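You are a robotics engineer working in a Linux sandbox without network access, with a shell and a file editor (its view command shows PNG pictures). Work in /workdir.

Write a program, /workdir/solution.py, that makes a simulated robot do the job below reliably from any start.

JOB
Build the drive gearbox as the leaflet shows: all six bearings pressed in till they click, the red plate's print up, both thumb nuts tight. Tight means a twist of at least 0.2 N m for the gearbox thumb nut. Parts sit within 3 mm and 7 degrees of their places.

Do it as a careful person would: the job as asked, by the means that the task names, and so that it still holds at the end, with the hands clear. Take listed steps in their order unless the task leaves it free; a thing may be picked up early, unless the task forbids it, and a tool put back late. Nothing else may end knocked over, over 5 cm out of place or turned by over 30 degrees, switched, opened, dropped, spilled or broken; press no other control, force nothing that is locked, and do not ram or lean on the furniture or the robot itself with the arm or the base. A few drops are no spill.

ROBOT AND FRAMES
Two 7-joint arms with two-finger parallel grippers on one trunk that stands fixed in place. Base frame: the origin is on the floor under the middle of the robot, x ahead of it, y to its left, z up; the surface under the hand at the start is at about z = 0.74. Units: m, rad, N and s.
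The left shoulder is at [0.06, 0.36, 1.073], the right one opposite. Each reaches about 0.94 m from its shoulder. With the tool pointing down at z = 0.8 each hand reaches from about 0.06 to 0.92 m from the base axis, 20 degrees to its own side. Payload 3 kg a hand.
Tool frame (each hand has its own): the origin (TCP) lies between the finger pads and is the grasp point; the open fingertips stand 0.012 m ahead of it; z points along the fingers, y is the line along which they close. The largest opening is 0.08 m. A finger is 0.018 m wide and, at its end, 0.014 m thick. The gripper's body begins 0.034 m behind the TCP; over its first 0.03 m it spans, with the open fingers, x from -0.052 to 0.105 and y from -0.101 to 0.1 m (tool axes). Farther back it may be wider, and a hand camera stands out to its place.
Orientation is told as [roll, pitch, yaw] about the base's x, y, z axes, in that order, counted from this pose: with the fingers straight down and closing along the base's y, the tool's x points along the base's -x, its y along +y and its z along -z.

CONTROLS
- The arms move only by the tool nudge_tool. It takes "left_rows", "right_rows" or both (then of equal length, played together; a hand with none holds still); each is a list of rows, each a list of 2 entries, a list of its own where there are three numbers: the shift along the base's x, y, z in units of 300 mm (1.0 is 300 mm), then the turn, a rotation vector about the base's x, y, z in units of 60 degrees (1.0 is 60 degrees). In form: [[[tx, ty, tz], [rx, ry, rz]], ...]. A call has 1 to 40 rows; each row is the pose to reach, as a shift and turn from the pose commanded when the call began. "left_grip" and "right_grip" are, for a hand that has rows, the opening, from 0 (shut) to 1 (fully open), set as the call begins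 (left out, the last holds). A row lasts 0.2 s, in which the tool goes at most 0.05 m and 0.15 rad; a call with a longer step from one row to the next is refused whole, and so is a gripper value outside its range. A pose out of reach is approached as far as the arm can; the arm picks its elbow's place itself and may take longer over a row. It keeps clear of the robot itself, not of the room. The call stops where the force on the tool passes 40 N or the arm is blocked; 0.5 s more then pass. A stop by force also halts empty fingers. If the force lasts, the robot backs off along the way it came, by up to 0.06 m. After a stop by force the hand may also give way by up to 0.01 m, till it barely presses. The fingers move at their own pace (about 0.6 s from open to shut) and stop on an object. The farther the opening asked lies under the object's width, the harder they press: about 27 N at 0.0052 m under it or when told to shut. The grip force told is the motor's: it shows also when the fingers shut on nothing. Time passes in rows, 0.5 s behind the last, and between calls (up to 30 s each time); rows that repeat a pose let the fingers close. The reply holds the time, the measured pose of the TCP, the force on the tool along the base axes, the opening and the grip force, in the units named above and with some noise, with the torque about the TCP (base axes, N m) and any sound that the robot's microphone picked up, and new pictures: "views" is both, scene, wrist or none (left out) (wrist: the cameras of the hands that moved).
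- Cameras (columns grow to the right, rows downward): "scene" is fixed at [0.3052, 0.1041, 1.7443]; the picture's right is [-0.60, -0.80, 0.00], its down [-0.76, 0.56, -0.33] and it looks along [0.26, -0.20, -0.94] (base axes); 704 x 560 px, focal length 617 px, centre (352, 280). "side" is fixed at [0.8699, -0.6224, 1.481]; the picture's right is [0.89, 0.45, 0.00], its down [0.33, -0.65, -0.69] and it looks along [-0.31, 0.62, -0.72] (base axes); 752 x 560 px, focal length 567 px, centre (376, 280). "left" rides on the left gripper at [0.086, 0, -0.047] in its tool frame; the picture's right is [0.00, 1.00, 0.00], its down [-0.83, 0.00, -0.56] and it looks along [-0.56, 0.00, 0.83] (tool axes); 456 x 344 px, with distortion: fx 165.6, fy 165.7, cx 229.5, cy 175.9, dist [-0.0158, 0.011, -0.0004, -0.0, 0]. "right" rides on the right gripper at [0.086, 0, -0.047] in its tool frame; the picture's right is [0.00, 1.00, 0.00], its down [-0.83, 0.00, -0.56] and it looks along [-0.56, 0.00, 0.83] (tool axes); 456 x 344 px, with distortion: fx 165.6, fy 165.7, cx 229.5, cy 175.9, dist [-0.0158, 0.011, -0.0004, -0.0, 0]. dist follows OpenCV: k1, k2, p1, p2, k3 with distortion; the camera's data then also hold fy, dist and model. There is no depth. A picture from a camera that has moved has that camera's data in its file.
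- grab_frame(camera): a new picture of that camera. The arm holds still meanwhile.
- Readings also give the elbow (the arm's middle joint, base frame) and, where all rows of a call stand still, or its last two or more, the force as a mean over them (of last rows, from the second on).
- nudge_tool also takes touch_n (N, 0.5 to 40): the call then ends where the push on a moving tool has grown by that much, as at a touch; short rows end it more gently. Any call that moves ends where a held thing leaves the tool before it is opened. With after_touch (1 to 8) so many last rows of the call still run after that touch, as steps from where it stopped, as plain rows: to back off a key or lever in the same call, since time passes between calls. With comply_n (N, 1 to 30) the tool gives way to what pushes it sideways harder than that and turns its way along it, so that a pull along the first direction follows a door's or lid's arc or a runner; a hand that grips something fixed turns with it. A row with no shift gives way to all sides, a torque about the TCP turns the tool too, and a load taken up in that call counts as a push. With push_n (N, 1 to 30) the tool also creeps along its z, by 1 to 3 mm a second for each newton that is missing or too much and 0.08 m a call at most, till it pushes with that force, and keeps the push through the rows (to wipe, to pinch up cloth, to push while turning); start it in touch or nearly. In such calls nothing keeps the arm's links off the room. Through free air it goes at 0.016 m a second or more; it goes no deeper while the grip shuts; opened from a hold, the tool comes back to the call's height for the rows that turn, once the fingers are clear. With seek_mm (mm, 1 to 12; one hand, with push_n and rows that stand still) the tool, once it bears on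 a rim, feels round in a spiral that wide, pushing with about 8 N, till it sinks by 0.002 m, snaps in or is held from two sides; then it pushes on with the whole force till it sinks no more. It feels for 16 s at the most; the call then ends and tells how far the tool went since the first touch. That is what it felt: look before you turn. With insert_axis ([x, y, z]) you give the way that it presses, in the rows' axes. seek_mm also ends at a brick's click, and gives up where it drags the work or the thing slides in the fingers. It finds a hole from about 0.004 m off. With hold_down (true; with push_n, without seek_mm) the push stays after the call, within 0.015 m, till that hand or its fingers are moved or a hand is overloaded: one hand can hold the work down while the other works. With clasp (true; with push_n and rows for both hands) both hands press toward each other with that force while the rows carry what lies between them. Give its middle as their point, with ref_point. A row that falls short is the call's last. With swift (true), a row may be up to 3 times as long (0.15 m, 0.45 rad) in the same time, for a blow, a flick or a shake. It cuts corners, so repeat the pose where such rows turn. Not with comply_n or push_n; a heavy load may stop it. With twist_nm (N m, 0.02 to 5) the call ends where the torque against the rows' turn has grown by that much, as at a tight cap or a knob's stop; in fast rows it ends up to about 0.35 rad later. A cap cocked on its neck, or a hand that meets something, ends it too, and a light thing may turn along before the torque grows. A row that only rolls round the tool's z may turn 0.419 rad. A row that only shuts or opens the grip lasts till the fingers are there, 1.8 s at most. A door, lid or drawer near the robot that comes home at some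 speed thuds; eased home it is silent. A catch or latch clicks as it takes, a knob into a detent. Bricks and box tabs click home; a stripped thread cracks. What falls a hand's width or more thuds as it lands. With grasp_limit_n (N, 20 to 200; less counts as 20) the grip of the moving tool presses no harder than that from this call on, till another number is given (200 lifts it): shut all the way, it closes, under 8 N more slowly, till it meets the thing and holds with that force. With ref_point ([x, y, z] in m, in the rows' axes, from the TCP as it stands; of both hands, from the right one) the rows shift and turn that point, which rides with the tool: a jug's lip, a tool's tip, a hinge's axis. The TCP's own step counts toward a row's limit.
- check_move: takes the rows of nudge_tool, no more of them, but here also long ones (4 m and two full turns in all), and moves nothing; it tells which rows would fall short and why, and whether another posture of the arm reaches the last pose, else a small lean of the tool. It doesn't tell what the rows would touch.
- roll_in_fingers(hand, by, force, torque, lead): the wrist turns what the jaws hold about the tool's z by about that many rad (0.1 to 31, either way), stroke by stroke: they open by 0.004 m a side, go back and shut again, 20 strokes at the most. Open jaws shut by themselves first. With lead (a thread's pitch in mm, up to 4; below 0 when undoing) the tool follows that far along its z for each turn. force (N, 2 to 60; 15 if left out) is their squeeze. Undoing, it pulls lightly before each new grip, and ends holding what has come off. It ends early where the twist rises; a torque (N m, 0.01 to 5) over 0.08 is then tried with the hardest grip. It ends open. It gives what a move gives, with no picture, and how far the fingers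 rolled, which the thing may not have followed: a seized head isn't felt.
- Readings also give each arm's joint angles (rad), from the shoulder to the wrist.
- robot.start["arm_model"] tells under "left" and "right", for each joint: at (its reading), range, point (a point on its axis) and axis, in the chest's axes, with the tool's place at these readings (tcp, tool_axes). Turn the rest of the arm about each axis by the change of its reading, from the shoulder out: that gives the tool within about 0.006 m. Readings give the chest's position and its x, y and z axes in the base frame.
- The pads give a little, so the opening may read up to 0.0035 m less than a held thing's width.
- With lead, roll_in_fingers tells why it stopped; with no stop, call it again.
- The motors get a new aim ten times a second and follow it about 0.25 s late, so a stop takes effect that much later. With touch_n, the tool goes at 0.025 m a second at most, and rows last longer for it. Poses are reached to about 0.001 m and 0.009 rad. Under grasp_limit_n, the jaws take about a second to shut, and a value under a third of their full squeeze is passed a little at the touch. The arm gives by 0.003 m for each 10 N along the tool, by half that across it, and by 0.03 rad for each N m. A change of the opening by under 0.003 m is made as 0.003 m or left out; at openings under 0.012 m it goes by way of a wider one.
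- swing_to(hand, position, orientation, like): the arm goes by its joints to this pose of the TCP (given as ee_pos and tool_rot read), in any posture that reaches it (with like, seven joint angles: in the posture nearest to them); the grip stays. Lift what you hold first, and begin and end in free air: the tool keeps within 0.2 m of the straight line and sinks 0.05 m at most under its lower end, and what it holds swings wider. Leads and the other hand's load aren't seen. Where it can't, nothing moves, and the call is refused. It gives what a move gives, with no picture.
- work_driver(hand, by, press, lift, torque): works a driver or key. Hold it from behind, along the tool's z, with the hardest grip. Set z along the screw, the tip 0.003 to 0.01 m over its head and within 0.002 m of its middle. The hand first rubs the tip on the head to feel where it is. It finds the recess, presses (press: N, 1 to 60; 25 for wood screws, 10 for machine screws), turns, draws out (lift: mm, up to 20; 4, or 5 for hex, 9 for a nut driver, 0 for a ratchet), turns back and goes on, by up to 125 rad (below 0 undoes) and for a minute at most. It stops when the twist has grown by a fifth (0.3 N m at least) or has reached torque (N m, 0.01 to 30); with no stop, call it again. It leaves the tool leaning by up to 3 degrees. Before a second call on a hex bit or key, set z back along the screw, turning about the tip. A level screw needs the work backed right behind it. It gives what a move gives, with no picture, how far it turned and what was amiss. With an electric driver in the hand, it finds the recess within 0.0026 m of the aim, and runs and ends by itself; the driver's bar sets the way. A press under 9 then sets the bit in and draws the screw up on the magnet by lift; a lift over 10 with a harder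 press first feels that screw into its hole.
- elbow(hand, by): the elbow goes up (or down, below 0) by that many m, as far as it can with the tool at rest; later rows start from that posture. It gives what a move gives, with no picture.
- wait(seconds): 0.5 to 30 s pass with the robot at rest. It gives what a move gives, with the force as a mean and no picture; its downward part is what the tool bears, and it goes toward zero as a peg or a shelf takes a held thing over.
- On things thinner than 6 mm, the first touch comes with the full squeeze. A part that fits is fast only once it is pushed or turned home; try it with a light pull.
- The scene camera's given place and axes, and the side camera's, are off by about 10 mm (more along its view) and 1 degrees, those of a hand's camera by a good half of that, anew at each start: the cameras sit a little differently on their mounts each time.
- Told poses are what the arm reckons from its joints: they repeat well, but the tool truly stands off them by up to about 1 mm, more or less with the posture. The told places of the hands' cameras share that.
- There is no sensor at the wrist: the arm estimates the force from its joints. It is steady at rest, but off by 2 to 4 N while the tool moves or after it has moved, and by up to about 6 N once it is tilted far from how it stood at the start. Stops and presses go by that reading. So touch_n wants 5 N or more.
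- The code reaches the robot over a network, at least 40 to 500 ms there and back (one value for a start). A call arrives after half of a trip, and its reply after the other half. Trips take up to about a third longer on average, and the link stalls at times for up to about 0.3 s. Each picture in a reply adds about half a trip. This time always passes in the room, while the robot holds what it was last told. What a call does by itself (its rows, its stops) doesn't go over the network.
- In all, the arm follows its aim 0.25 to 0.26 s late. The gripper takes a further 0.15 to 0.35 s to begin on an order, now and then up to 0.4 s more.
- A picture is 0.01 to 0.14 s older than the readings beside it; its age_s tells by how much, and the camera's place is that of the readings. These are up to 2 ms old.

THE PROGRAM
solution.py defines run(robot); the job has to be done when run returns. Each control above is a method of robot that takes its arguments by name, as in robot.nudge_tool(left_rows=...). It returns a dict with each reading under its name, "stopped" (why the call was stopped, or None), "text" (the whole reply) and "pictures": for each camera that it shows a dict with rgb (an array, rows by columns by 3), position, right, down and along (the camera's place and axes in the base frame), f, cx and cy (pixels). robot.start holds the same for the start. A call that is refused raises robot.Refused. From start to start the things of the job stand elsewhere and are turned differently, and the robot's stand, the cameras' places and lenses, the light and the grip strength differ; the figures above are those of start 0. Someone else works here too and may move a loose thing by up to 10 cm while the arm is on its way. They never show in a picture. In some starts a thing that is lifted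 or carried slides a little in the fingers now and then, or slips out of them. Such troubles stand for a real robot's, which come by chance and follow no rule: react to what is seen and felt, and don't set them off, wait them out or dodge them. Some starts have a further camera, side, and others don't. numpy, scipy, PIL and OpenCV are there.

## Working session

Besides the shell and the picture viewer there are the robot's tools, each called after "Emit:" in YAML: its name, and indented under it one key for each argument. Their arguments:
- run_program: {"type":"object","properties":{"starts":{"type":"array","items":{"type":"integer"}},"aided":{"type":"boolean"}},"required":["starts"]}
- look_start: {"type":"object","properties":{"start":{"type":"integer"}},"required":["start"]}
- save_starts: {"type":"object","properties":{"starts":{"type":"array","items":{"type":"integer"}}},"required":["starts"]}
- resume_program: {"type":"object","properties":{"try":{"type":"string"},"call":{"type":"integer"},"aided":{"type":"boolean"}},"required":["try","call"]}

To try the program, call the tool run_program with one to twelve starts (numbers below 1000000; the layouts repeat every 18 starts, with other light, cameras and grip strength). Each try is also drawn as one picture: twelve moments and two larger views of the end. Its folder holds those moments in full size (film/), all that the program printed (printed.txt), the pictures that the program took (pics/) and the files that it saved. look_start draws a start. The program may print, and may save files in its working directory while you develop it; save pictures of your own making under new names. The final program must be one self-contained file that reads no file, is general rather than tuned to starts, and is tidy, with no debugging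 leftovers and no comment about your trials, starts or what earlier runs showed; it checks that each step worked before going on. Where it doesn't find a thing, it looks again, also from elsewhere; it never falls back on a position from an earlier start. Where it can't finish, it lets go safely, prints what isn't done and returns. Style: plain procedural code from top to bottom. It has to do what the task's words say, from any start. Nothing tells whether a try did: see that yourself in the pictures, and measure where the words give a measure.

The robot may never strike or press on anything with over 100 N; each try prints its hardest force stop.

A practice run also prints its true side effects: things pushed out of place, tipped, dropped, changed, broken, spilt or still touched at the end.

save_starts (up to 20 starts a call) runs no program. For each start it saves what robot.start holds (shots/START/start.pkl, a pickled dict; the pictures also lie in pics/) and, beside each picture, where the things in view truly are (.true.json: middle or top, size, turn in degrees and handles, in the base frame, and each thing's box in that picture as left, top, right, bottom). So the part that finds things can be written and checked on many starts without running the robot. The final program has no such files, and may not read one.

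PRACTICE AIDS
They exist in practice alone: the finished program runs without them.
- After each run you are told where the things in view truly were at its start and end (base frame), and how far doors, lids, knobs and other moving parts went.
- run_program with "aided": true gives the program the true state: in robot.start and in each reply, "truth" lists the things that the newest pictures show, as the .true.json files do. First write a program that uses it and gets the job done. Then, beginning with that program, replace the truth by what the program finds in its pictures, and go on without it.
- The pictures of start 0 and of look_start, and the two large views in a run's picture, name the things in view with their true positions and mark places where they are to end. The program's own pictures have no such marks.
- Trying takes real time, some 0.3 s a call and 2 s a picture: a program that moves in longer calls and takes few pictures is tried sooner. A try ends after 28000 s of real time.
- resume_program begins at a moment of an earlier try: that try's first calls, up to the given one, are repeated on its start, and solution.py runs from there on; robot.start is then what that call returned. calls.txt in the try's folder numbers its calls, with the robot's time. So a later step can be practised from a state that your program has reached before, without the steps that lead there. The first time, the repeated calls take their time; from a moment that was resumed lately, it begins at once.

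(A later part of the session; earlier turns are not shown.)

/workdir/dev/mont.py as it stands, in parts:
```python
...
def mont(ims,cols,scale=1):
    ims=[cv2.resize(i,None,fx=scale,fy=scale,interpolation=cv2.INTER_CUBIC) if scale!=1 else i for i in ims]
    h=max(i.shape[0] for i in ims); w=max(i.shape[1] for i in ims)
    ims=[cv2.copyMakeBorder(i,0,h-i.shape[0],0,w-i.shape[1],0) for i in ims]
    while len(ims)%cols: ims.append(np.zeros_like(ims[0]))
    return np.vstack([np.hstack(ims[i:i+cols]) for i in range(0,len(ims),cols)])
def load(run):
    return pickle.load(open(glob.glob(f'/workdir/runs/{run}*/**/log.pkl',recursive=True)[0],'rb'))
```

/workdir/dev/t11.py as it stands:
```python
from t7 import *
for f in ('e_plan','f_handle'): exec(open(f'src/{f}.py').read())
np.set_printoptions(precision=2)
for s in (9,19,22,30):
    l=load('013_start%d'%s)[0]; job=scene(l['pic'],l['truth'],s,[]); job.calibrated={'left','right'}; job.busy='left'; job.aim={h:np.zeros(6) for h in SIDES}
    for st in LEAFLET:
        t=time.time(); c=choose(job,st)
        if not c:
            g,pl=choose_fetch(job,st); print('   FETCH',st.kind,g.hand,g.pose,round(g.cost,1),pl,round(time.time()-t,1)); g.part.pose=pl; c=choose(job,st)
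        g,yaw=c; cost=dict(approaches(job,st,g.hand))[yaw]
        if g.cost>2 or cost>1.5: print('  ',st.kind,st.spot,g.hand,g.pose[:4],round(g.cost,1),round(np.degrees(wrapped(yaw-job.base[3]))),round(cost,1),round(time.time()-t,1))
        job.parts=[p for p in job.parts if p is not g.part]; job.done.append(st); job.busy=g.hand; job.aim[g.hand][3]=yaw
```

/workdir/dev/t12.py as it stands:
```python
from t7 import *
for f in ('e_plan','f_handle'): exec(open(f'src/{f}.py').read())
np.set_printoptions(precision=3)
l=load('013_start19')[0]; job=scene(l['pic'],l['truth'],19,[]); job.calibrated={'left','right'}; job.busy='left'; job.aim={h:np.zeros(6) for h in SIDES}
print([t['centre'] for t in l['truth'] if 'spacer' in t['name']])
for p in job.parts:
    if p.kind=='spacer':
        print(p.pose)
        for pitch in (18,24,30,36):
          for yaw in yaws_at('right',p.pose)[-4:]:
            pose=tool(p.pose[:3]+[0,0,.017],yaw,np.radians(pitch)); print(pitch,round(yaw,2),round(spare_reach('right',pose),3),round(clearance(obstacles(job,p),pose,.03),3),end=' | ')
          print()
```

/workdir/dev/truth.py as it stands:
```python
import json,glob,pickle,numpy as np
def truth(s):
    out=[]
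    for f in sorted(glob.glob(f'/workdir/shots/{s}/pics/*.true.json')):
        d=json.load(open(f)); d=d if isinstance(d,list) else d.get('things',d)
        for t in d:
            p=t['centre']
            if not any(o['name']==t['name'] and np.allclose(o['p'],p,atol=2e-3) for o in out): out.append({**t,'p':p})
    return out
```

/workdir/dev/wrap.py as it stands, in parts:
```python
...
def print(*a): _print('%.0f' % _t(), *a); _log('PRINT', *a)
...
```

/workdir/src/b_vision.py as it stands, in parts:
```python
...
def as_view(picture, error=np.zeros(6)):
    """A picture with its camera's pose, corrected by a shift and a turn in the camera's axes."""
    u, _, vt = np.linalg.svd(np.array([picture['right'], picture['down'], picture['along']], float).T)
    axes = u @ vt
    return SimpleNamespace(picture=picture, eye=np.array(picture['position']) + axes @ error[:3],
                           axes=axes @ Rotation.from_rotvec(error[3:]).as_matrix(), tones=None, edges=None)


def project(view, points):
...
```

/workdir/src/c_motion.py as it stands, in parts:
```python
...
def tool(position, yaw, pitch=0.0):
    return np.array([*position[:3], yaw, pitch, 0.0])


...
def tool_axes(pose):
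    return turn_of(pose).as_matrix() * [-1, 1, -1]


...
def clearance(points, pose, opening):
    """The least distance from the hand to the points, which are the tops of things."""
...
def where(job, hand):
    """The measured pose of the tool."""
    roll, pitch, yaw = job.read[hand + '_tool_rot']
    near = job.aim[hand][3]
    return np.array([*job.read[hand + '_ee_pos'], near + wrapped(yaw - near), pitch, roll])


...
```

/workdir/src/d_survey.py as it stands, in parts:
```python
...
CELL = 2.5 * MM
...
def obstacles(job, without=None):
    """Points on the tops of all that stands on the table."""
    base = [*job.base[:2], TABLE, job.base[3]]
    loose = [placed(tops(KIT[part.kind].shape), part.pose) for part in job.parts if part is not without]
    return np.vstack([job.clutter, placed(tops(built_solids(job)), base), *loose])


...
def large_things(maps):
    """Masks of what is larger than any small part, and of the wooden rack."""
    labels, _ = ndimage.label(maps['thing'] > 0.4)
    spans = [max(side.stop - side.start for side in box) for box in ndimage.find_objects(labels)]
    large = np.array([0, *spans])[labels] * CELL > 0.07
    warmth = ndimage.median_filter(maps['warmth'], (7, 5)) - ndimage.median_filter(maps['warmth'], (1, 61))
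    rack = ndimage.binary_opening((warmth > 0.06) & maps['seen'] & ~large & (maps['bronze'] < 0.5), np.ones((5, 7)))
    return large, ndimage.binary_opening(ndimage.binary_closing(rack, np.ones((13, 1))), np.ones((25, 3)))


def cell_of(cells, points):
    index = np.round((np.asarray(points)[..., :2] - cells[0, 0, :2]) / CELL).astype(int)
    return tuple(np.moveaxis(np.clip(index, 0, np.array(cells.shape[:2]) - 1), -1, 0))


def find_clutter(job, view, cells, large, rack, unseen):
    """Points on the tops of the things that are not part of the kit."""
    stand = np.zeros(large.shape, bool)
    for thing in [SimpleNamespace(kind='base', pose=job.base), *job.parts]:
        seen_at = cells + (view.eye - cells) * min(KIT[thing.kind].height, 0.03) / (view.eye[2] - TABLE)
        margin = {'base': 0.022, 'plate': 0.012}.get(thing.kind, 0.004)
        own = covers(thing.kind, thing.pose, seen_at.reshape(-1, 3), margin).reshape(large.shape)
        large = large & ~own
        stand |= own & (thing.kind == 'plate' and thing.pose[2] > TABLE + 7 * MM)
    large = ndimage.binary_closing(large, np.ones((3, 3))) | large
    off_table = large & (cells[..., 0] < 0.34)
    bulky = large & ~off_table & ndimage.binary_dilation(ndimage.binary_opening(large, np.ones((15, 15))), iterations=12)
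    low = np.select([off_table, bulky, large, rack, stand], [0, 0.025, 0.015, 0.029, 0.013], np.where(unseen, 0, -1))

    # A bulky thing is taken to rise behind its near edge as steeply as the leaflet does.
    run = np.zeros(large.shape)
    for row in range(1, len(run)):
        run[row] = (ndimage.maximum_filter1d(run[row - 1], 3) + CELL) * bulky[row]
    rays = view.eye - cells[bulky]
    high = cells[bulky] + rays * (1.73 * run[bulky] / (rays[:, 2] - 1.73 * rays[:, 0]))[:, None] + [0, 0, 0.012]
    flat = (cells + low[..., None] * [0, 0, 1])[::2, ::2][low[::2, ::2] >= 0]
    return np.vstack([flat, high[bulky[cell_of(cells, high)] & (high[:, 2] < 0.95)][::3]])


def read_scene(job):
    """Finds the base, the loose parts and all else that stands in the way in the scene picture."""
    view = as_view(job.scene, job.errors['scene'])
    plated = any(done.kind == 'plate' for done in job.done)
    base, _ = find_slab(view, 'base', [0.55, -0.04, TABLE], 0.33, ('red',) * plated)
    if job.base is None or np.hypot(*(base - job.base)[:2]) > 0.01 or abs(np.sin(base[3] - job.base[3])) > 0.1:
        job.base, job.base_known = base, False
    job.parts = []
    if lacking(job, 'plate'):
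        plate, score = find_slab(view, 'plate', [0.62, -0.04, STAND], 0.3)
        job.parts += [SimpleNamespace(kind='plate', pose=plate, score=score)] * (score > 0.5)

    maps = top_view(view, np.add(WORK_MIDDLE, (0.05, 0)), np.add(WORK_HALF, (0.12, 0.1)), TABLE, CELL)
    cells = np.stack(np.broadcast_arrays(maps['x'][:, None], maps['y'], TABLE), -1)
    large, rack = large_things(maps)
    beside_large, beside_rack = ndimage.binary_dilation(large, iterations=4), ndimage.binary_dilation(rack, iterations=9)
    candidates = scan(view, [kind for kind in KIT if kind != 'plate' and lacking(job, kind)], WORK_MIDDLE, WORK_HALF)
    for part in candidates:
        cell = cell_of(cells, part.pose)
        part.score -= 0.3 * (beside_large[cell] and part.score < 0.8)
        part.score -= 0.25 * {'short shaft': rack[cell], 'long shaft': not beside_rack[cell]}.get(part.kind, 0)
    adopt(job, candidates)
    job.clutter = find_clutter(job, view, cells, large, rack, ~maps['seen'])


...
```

View /workdir/v/t7.png

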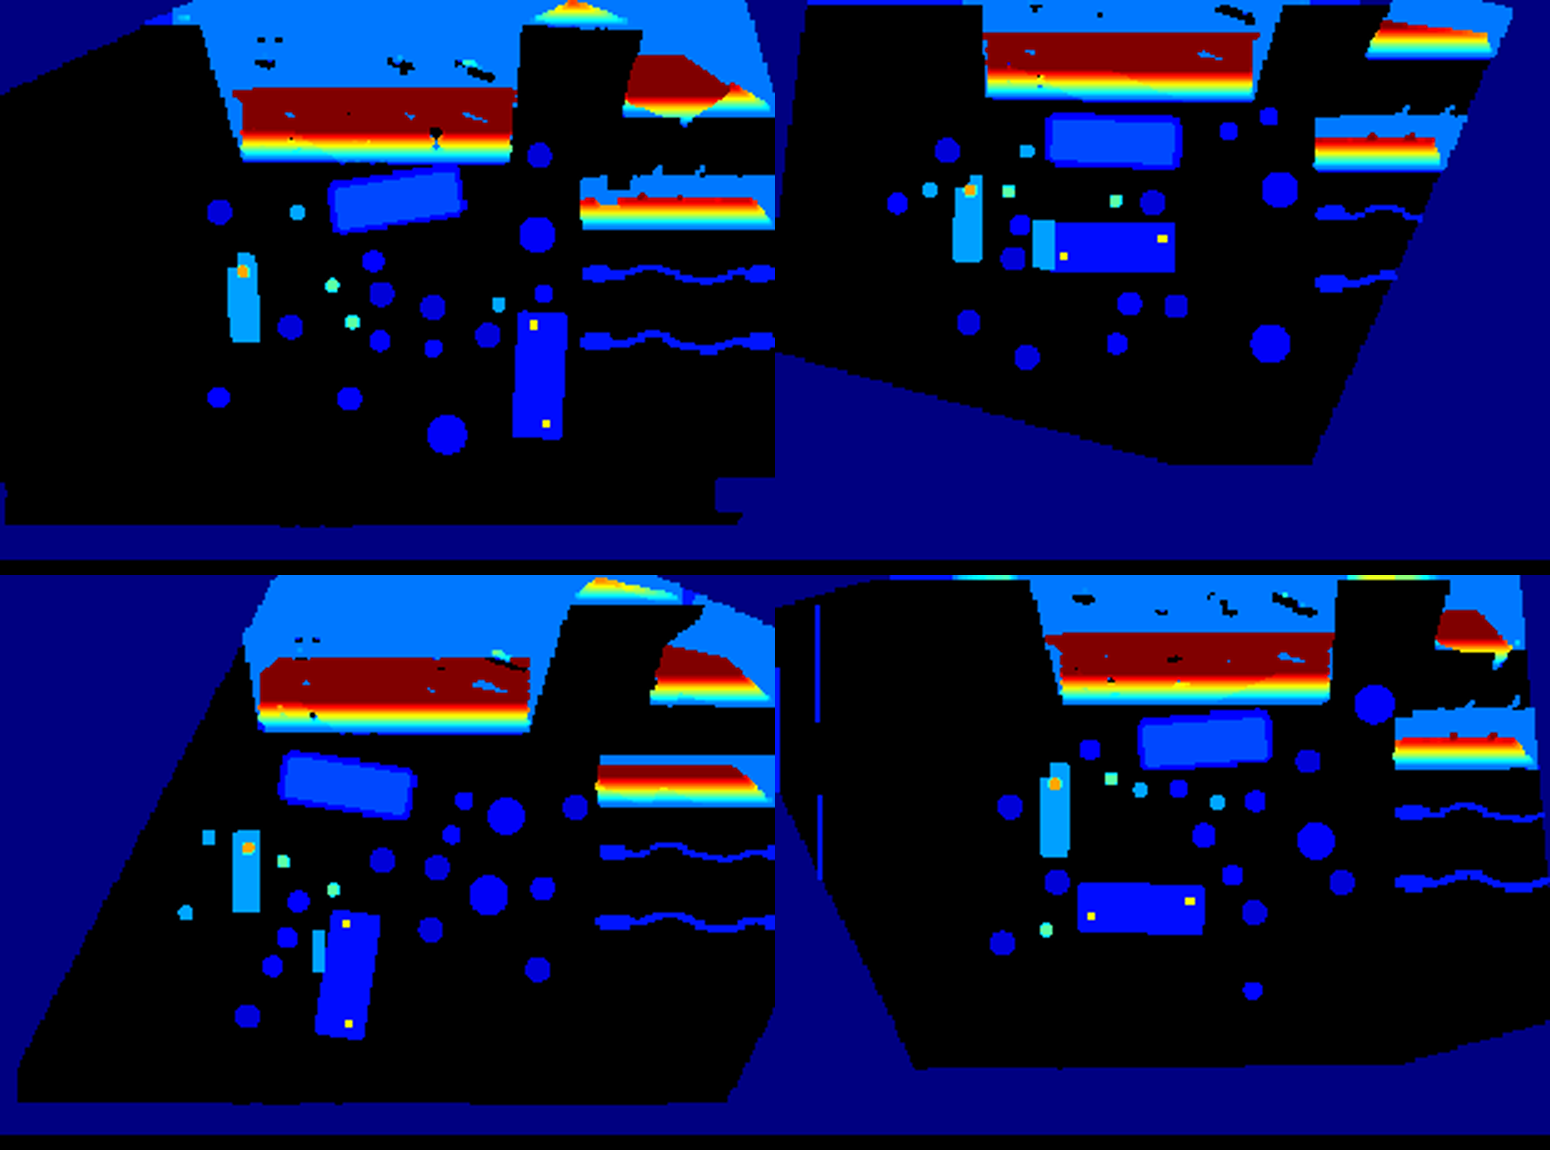

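```bash
cd /workdir; python - <<'EOF'
def sub(f,a,b):
    s=open(f).read(); assert a in s,(f,a); open(f,'w').write(s.replace(a,b))
sub('src/d_survey.py',"    warmth = ndimage.median_filter(maps['warmth'], (7, 5)) - ndimage.median_filter(maps['warmth'], (1, 61))\n",
"    warmth = np.where(maps['thing'] > 0.2, 0, maps['warmth'])\n    warmth = ndimage.median_filter(warmth, (7, 5)) - np.maximum(ndimage.median_filter(warmth, (1, 61)), 0)\n")
EOF
cat >> dev/t12.py <<'EOF'
pose=tool(p.pose[:3]+[0,0,.017],3.3,np.radians(33)); P=obstacles(job,p)
for q in P[np.hypot(*(P[:,:2]-pose[:2]).T)<0.17][::7]:
    if clearance(q[None],pose,.03)<0: print(q,(q-pose[:3])@tool_axes(pose))
EOF
python dev/t12.py | head -30
```

```text
19 20 base [ -4.099 -10.336] 0 plate 0 ['short shaft 0.64', 'long shaft 0.58'] 7.2
[[0.903, -0.136, 0.747], [0.879, -0.071, 0.747]]
[ 0.872 -0.084  0.74   0.   ]
18 2.73 -0.027 0.005 | 18 2.99 -0.019 0.005 | 18 3.26 -0.014 0.005 | 18 3.53 -0.013 0.005 | 
24 2.73 -0.017 0.016 | 24 2.99 -0.007 0.016 | 24 3.26 -0.002 0.017 | 24 3.53 -0.0 0.016 | 
30 2.73 -0.009 0.013 | 30 2.99 0.003 0.013 | 30 3.26 0.009 0.013 | 30 3.53 0.01 0.022 | 
36 2.73 -0.002 0.01 | 36 2.99 0.01 0.01 | 36 3.26 0.016 0.01 | 36 3.53 0.017 0.019 | 
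[ 0.895 -0.149  0.74   0.   ]
18 2.65 -0.03 -0.012 | 18 2.91 -0.022 -0.019 | 18 3.18 -0.017 -0.021 | 18 3.45 -0.016 -0.005 | 
24 2.65 -0.02 -0.01 | 24 2.91 -0.01 -0.018 | 24 3.18 -0.005 -0.027 | 24 3.45 -0.003 -0.014 | 
30 2.65 -0.012 -0.008 | 30 2.91 -0.0 -0.017 | 30 3.18 0.006 -0.027 | 30 3.45 0.007 -0.024 | 
36 2.65 -0.005 -0.006 | 36 2.91 0.007 -0.015 | 36 3.18 0.013 -0.027 | 36 3.45 0.014 -0.032 | 
[0.78  0.35  0.769] [ 0.008 -0.02  -0.001]
```

```bash
cd /workdir; cat > dev/t13.py <<'EOF'
from t7 import *
ims=[]
for s in (19,30):
  L=load('013_start%d'%s)
  for l in L:
    if l['tag']=='survey' or (l['tag']=='white spacer' and s==19 and l['at'][0]>0.89) or (s==30 and l['tag']=='large black gear'):
        v=as_view(l['pic']); c=project(v,[0.88,-0.2,0.75] if s==19 else [0.82,-0.4,0.75]).astype(int)
        im=cv2.copyMakeBorder(l['pic']['rgb'],200,200,200,200,0)[c[1]+130:c[1]+270,c[0]+110:c[0]+290,::-1]; ims.append(im)
cv2.imwrite('v/t13.png',mont(ims,3,3.5))
EOF
python dev/t13.py
```

```text
(no output)
```

View /workdir/v/t13.png

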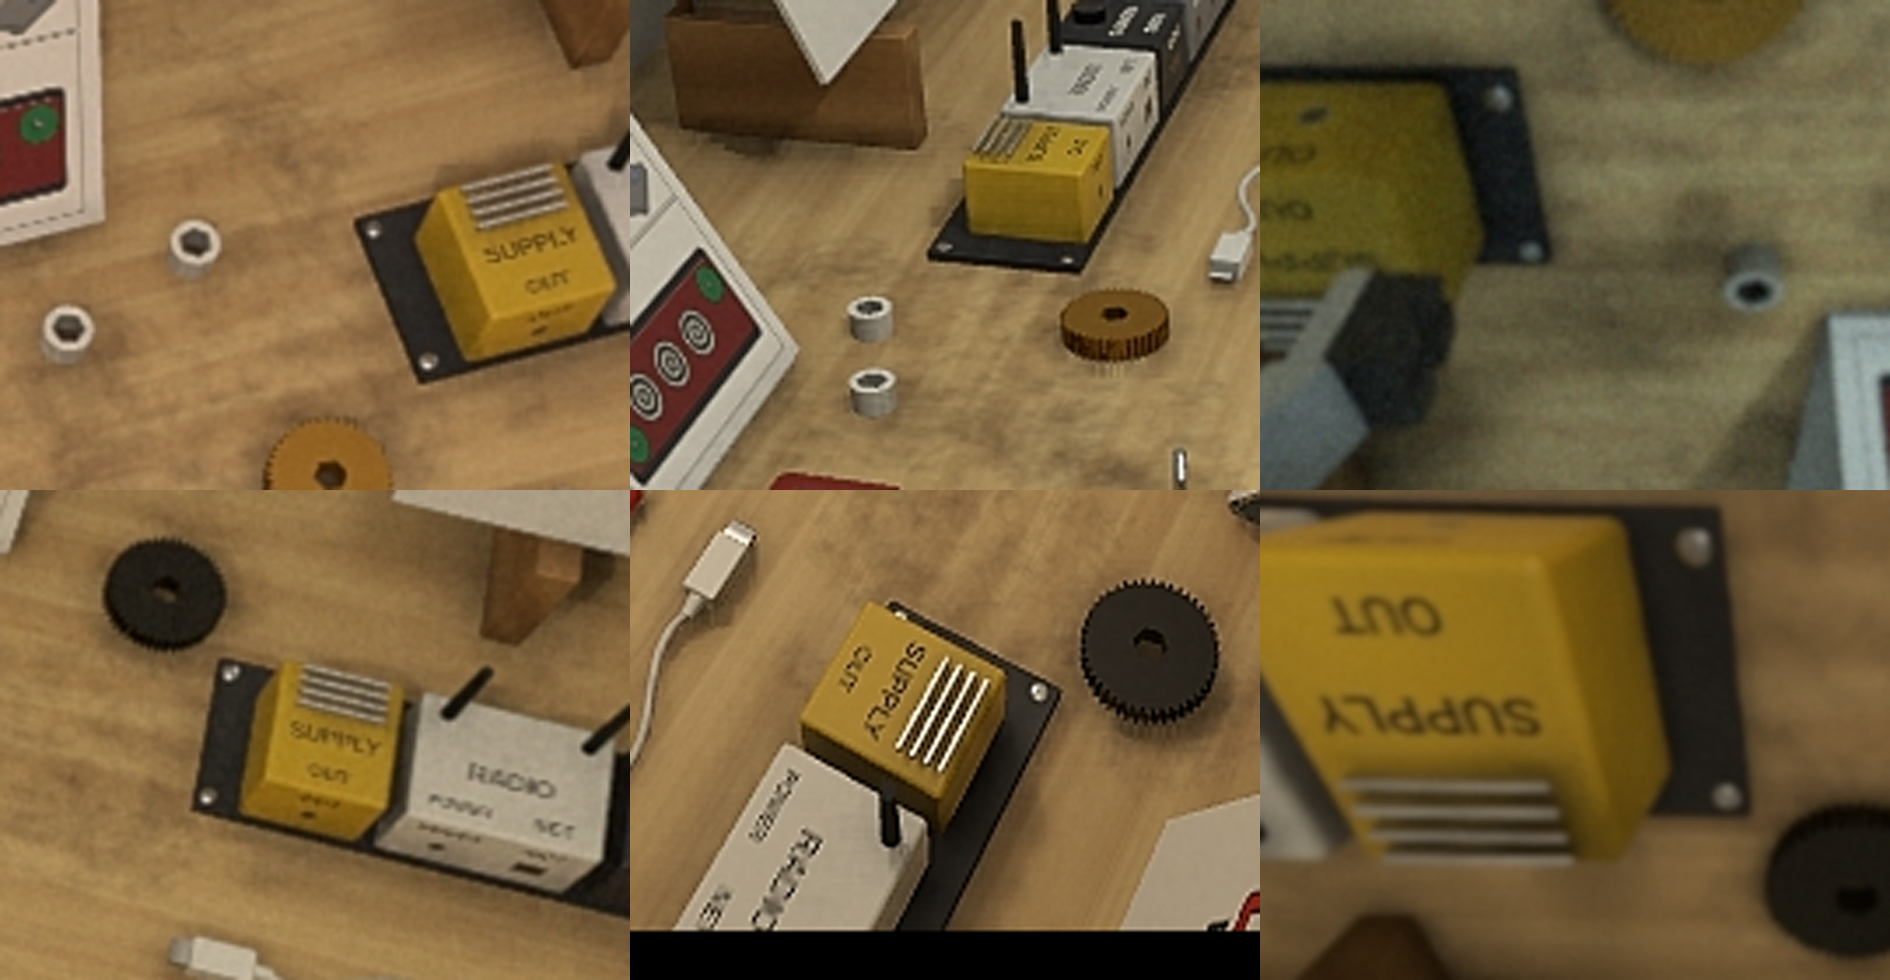

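```bash
cd /workdir; python - <<'EOF'
s=open('src/d_survey.py').read()
i=s.index("    off_table = large &"); j=s.index("def read_scene(job):")
new='''    off_table = large & (cells[..., 0] < 0.34)
    sheet = large & ~off_table & ndimage.maximum_filter(ndimage.uniform_filter(1.0 * (large | unseen), 55) > 0.9, 75)
    box = ndimage.binary_erosion(large, iterations=7)
    low = np.select([off_table, box, sheet, large, rack, stand, unseen], [0, 0.052, 0.02, 0.012, 0.029, 0.013, 0], -1)

    # The largest things are taken to lean back from their near edge, as the leaflet does.
    run = np.zeros(large.shape)
    for row in range(1, len(run)):
        run[row] = (ndimage.maximum_filter1d(run[row - 1], 3) + CELL) * sheet[row]
    rays = view.eye - cells[sheet]
    high = cells[sheet] + rays * (1.73 * run[sheet] / (rays[:, 2] - 1.73 * rays[:, 0]))[:, None] + [0, 0, 0.012]
    flat = (cells + low[..., None] * [0, 0, 1])[::2, ::2][low[::2, ::2] >= 0]
    return np.vstack([flat, high[sheet[cell_of(cells, high)] & (high[:, 2] < 0.95)][::3]])


'''
open('src/d_survey.py','w').write(s[:i]+new+s[j:])
EOF
python dev/t7.py; timeout 400 python dev/t11.py
```

```text
9 20 base [-3.6 20.4] 0 plate 0 ['short shaft 0.65', 'long shaft 0.41'] 7.5
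19 20 base [ -4.1 -10.3] 0 plate 0 ['short shaft 0.64', 'long shaft 0.58'] 7.4
22 20 base [-10.  -2.] 0 plate 0 ['small black gear 0.63'] 7.1
30 20 base [-1.8  2.2] 1 plate 1 ['short shaft 0.53', 'short shaft 0.51', 'long shaft 0.47'] 7.2
9 20 base [-3.63 20.44] 0 plate 0 ['short shaft 0.65', 'long shaft 0.41'] 7.2
   large black gear MID left [ 0.39 -0.07  0.76 -2.79] 0.0 -150 3.1 0.2
   spacer OUT left [ 0.53 -0.05  0.76 -2.59] 0.0 -15 4.0 0.2
   spacer IN right [ 0.61 -0.23  0.76  3.43] 5.2 -165 2.1 0.1
   large bronze gear OUT right [ 0.71 -0.22  0.76  2.88] 0.1 15 3.3 0.1
   plate MID left [ 0.76  0.03  0.77 -2.99] 12.6 -90 0.9 0.1
   bearing OUT right [ 0.83 -0.22  0.76  0.44] 5.7 15 0.5 0.1
19 20 base [ -4.1  -10.34] 0 plate 0 ['short shaft 0.64', 'long shaft 0.58'] 7.5
   bearing IN left [0.51 0.24 0.76 0.  ] 0.0 45 1.6 0.3
   small black gear IN left [ 0.53  0.09  0.76 -1.31] 0.0 45 2.0 0.1
   large black gear MID left [ 0.53 -0.15  0.76 -0.83] 0.0 30 3.1 0.1
   FETCH spacer right [ 0.87 -0.08  0.76  3.53  0.52  0.  ] 4.1 [ 0.72 -0.1   0.74  0.05] 4.4
   spacer OUT right [ 0.72 -0.1   0.76 -0.16] 1.0 45 4.2 4.5
   FETCH spacer right [ 0.89 -0.15  0.76  2.91  0.63  0.  ] 11.1 [ 0.68 -0.06  0.74  0.14] 3.6
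   spacer IN left [ 0.68 -0.06  0.76 -0.86] 1.0 150 2.2 3.8
   large bronze gear OUT right [ 0.78 -0.17  0.76 -0.8 ] 1.0 45 4.1 0.1
   FETCH plate left [ 0.85  0.13  0.76 -0.04 -0.35  0.  ] 1.7 [ 0.56  0.12  0.74 -1.62] 3.8
   bearing OUT left [ 0.76  0.04  0.76 -3.63] 3.5 -15 0.5 0.1
22 20 base [-10.03  -2.04] 0 plate 0 ['small black gear 0.63'] 7.2
   large black gear MID left [ 0.57 -0.14  0.76 -2.64] 0.0 -150 3.1 0.2
   spacer OUT left [ 0.67 -0.08  0.76 -2.76] 0.0 -15 4.0 0.2
   spacer IN right [ 0.72 -0.1   0.76  0.11] 1.0 165 2.1 0.1
   large bronze gear OUT right [ 0.7  -0.17  0.76  2.69] 0.0 15 3.3 0.1
30 20 base [-1.79  2.24] 1 plate 1 ['short shaft 0.53', 'short shaft 0.51', 'long shaft 0.47'] 8.1
   FETCH large black gear right [ 0.87 -0.32  0.76  0.32 -0.28  0.  ] 7.3 [ 0.74 -0.28  0.74 -0.  ] 4.8
   large black gear MID right [ 0.74 -0.28  0.76 -0.68] 0.0 -30 3.1 4.9
   spacer OUT right [ 0.42 -0.12  0.76  1.12] 0.0 -15 4.0 0.3
   spacer IN right [ 0.74 -0.    0.76  0.48] 0.2 -135 2.3 0.2
   large bronze gear OUT right [ 0.66 -0.22  0.76  1.29] 0.0 -15 3.3 0.1
   standoff OUT stud left [0.74 0.06 0.77 0.65] 1.1 -150 2.6 0.1
   FETCH plate left [ 0.81 -0.02  0.76  0.07 -0.35  0.  ] 2.6 [ 0.48 -0.18  0.74 -1.48] 4.7
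```

View /workdir/v/t7.png

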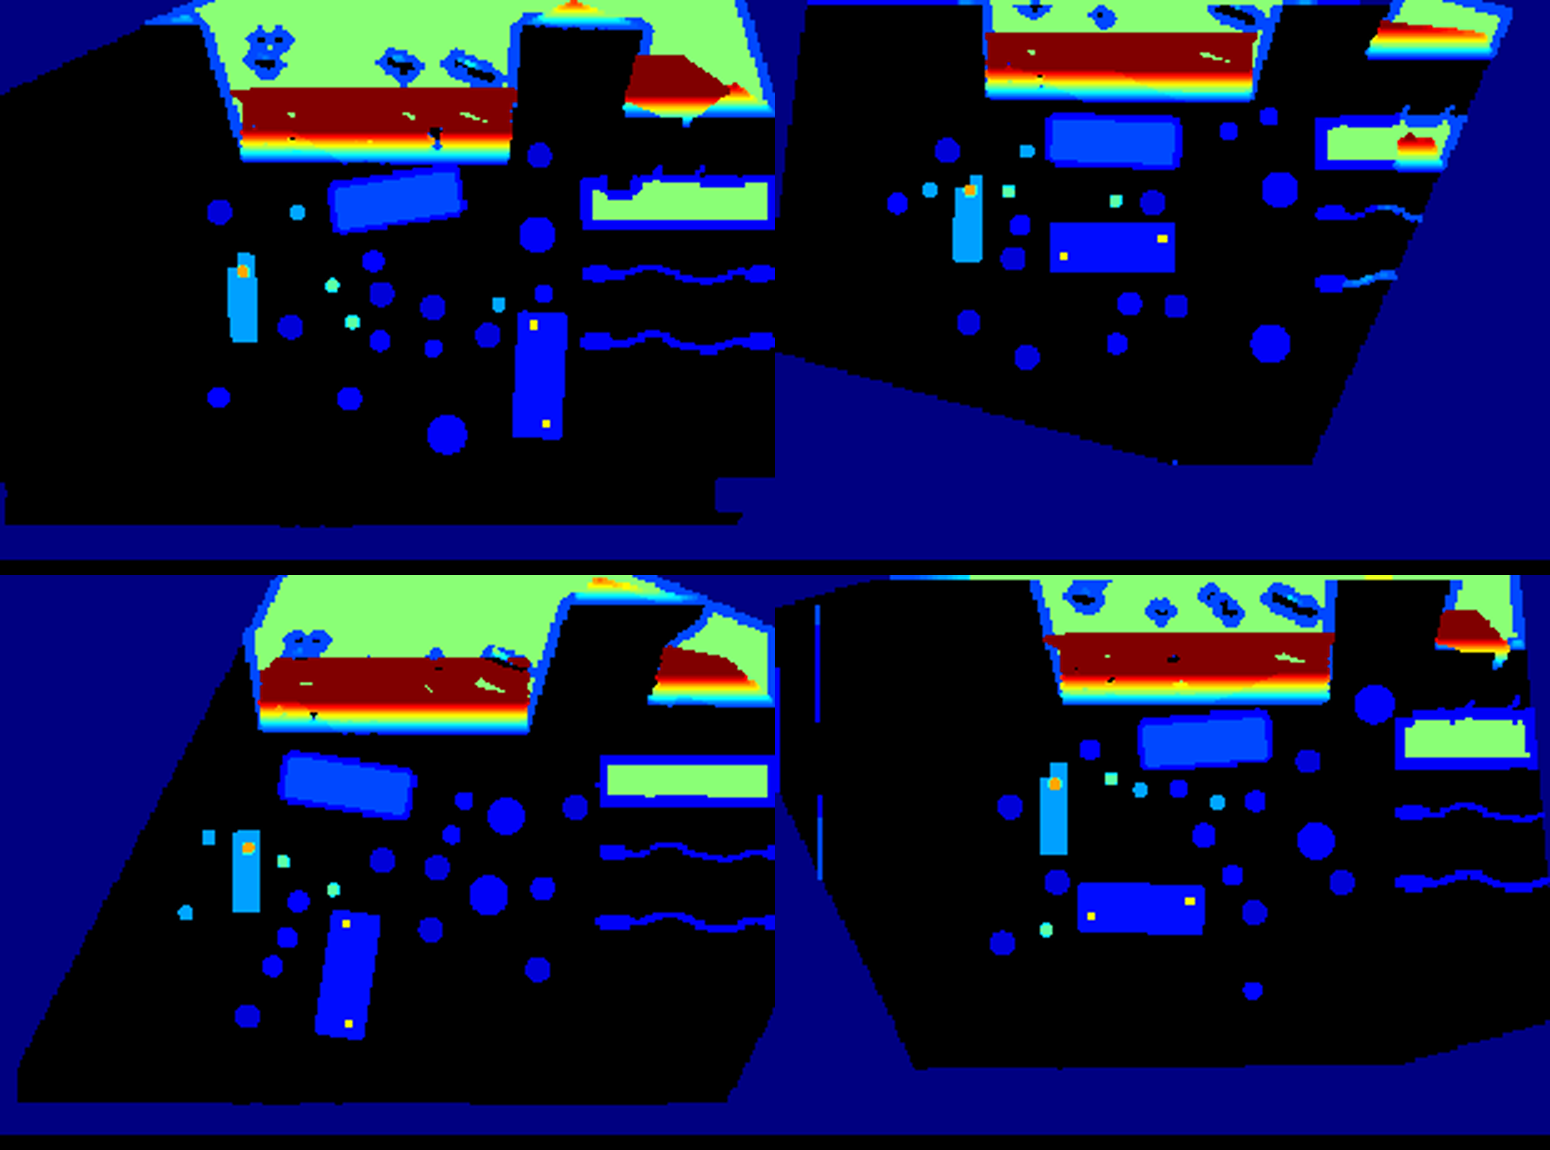

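```bash
cd /workdir && wc -l src/* && cat build.sh && cat dev/wrap.py
```

```text
  179 src/a_head.py
  200 src/b_vision.py
  190 src/c_motion.py
  215 src/d_survey.py
  111 src/e_plan.py
  205 src/f_handle.py
   63 src/g_run.py
 1163 total
#!/bin/sh
# build.sh            -> final program;  build.sh dev [extra.py] -> with logging
cd /workdir; cat src/*.py > solution.py
if [ "$1" = dev ]; then shift; cat "$@" dev/wrap.py >> solution.py; fi
python -m pyflakes solution.py 2>/dev/null | head; python -c "import ast;ast.parse(open('solution.py').read())"; wc -l solution.py


# ======== development logging (not part of the final program)
import pickle as _pk, functools as _ft, traceback as _tb, time as _tm
np.set_printoptions(precision=1, suppress=True, linewidth=200)
_out = open('out.txt', 'w'); _LOG = []; _D = SimpleNamespace(job=None, depth=0, truth=None, calls=0)
_print = print
def _t(): return _D.job.read['time'] if _D.job else 0
def _log(*a): _print('%6.1f' % _t(), '  ' * _D.depth, *a, file=_out, flush=True)
def print(*a): _print('%.0f' % _t(), *a); _log('PRINT', *a)
def _f(v):
    if isinstance(v, np.ndarray): return str(v * 1000) if v.size <= 8 else 'arr'
    if isinstance(v, (tuple, list)): return '(' + ' '.join(map(_f, v[:4])) + ')'
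    if isinstance(v, (float, np.floating)): return '%.4g' % v
    if isinstance(v, SimpleNamespace):
        if hasattr(v, 'robot') or hasattr(v, 'picture'): return ''
        if hasattr(v, 'spot'): return v.kind + '@' + v.spot
        if hasattr(v, 'part'): return '%s/%s%s c%.1f' % (v.part.kind, v.hand, _f(v.pose), getattr(v, 'cost', 0))
        if hasattr(v, 'kind'): return v.kind
    return '' if callable(v) else str(v)[:60]
def _wrap(name, before):
    fn = globals().get(name)
    if fn is None: return
    @_ft.wraps(fn)
    def w(*a, **k):
        if a and hasattr(a[0], 'robot'): _D.job = a[0]
        if before: _log('>', name, *[_f(x) for x in a if _f(x)]); _D.depth += 1
        try: r = fn(*a, **k)
        finally: _D.depth -= before
        if not before: _log('=', name, *[_f(x) for x in a if _f(x) not in ('', 'arr')], '->', _f(r))
        elif r is not None: _log('<', name, _f(r))
        j = _D.job
        if name == 'read_scene': _log('base', _f(j.base), '|', '; '.join('%s %.0f %.0f %.2f' % (p.kind, p.pose[0] * 1e3, p.pose[1] * 1e3, p.score) for p in j.parts))
        if name in ('calibrate', 'get_bearings'): _log('errors', {k: v * 1000 for k, v in j.errors.items()})
        if name == 'take': _log('offset', _f(j.held.offset), _f(j.held.width))
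        if name == 'install' and r: _log('TRUTH', _truth(j, a[1]))
        if name in ('install', 'survey'): _dump()
        return r
    globals()[name] = w
def _truth(j, s):
    p = placed(s.at, j.base)
    return [(t['name'], t['centre'], t['foot_top_z'], t['yaw'], t['tilt']) for t in _D.truth or [] if np.hypot(*(t['centre'][:2] - p[:2])) < 0.012 and t['name'].split()[-1] in s.kind]
def _dump(): _pk.dump(_LOG, open('log.pkl', 'wb'))
class _Robot:
    def __init__(s, r): s.r = r; s.start = r.start; s.Refused = r.Refused
    def __getattr__(s, n):
        def call(**k):
            r = getattr(s.r, n)(**k); j = _D.job; _D.calls += 1
            if r.get('truth'): _D.truth = r['truth']
            if n == 'grab_frame':
                c = k['camera']; p = dict(r['pictures'][c]); p['rgb'] = cv2.imencode('.jpg', p['rgb'], [1, 98, cv2.IMWRITE_JPEG_SAMPLING_FACTOR, cv2.IMWRITE_JPEG_SAMPLING_FACTOR_444])[1]
                _LOG.append(dict(cam=c, pic=p, t=_t(), tag=_tb.extract_stack()[-3].name if c != 'scene' else 'scene', truth=r.get('truth'), err=j.errors.get(c), base=j.base, done=len(j.done),
                                 held=j.held and (j.held.kind, j.held.offset.copy()), tool=where(j, c) if c != 'scene' else None, parts=[(q.kind, q.pose.copy()) for q in j.parts]))
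                _log('# picture', len(_LOG) - 1, c, 'call', _D.calls)
            elif n in ('nudge_tool', 'swing_to', 'wait'):
                h = k.get('hand') or ('left' if 'left_rows' in k else 'right')
                extra = [l[:110] for l in r['text'].split('\n') if not l.startswith(('left_', 'right_', 'chest', 'time:', 'left joints', 'right joints', 'stops so far'))]
                _log('.', h[0], len(k.get(h + '_rows', [])), {a: b for a, b in k.items() if a in ('touch_n', 'twist_nm', 'push_n')} or '', np.array(r[h + '_ee_pos']) * 1000, np.array(r[h + '_tool_rot']) * 1000,
                     'F', np.array(r[h + '_contact_force']), 'T%.2f w%.1f' % (r[h + '_wrist_torque'][2], r[h + '_grip_width'] * 1000), 'q', np.array(r[h + '_joint angles'])[[2, 4, 6]], extra or '')
            return r
        return call
for _n in 'survey read_scene calibrate get_bearings find_base look_at take put_down fetch aim_at enter slide_home press_bearing install tighten recover let_go'.split(): _wrap(_n, 1)
for _n in 'find_part find_slab align height_error choose choose_fetch'.split(): _wrap(_n, 0)
_run = run
def run(robot):
    try: _run(_Robot(robot))
    except Exception: _log(_tb.format_exc()); _print(_tb.format_exc()[-700:])
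    finally: _dump()
```

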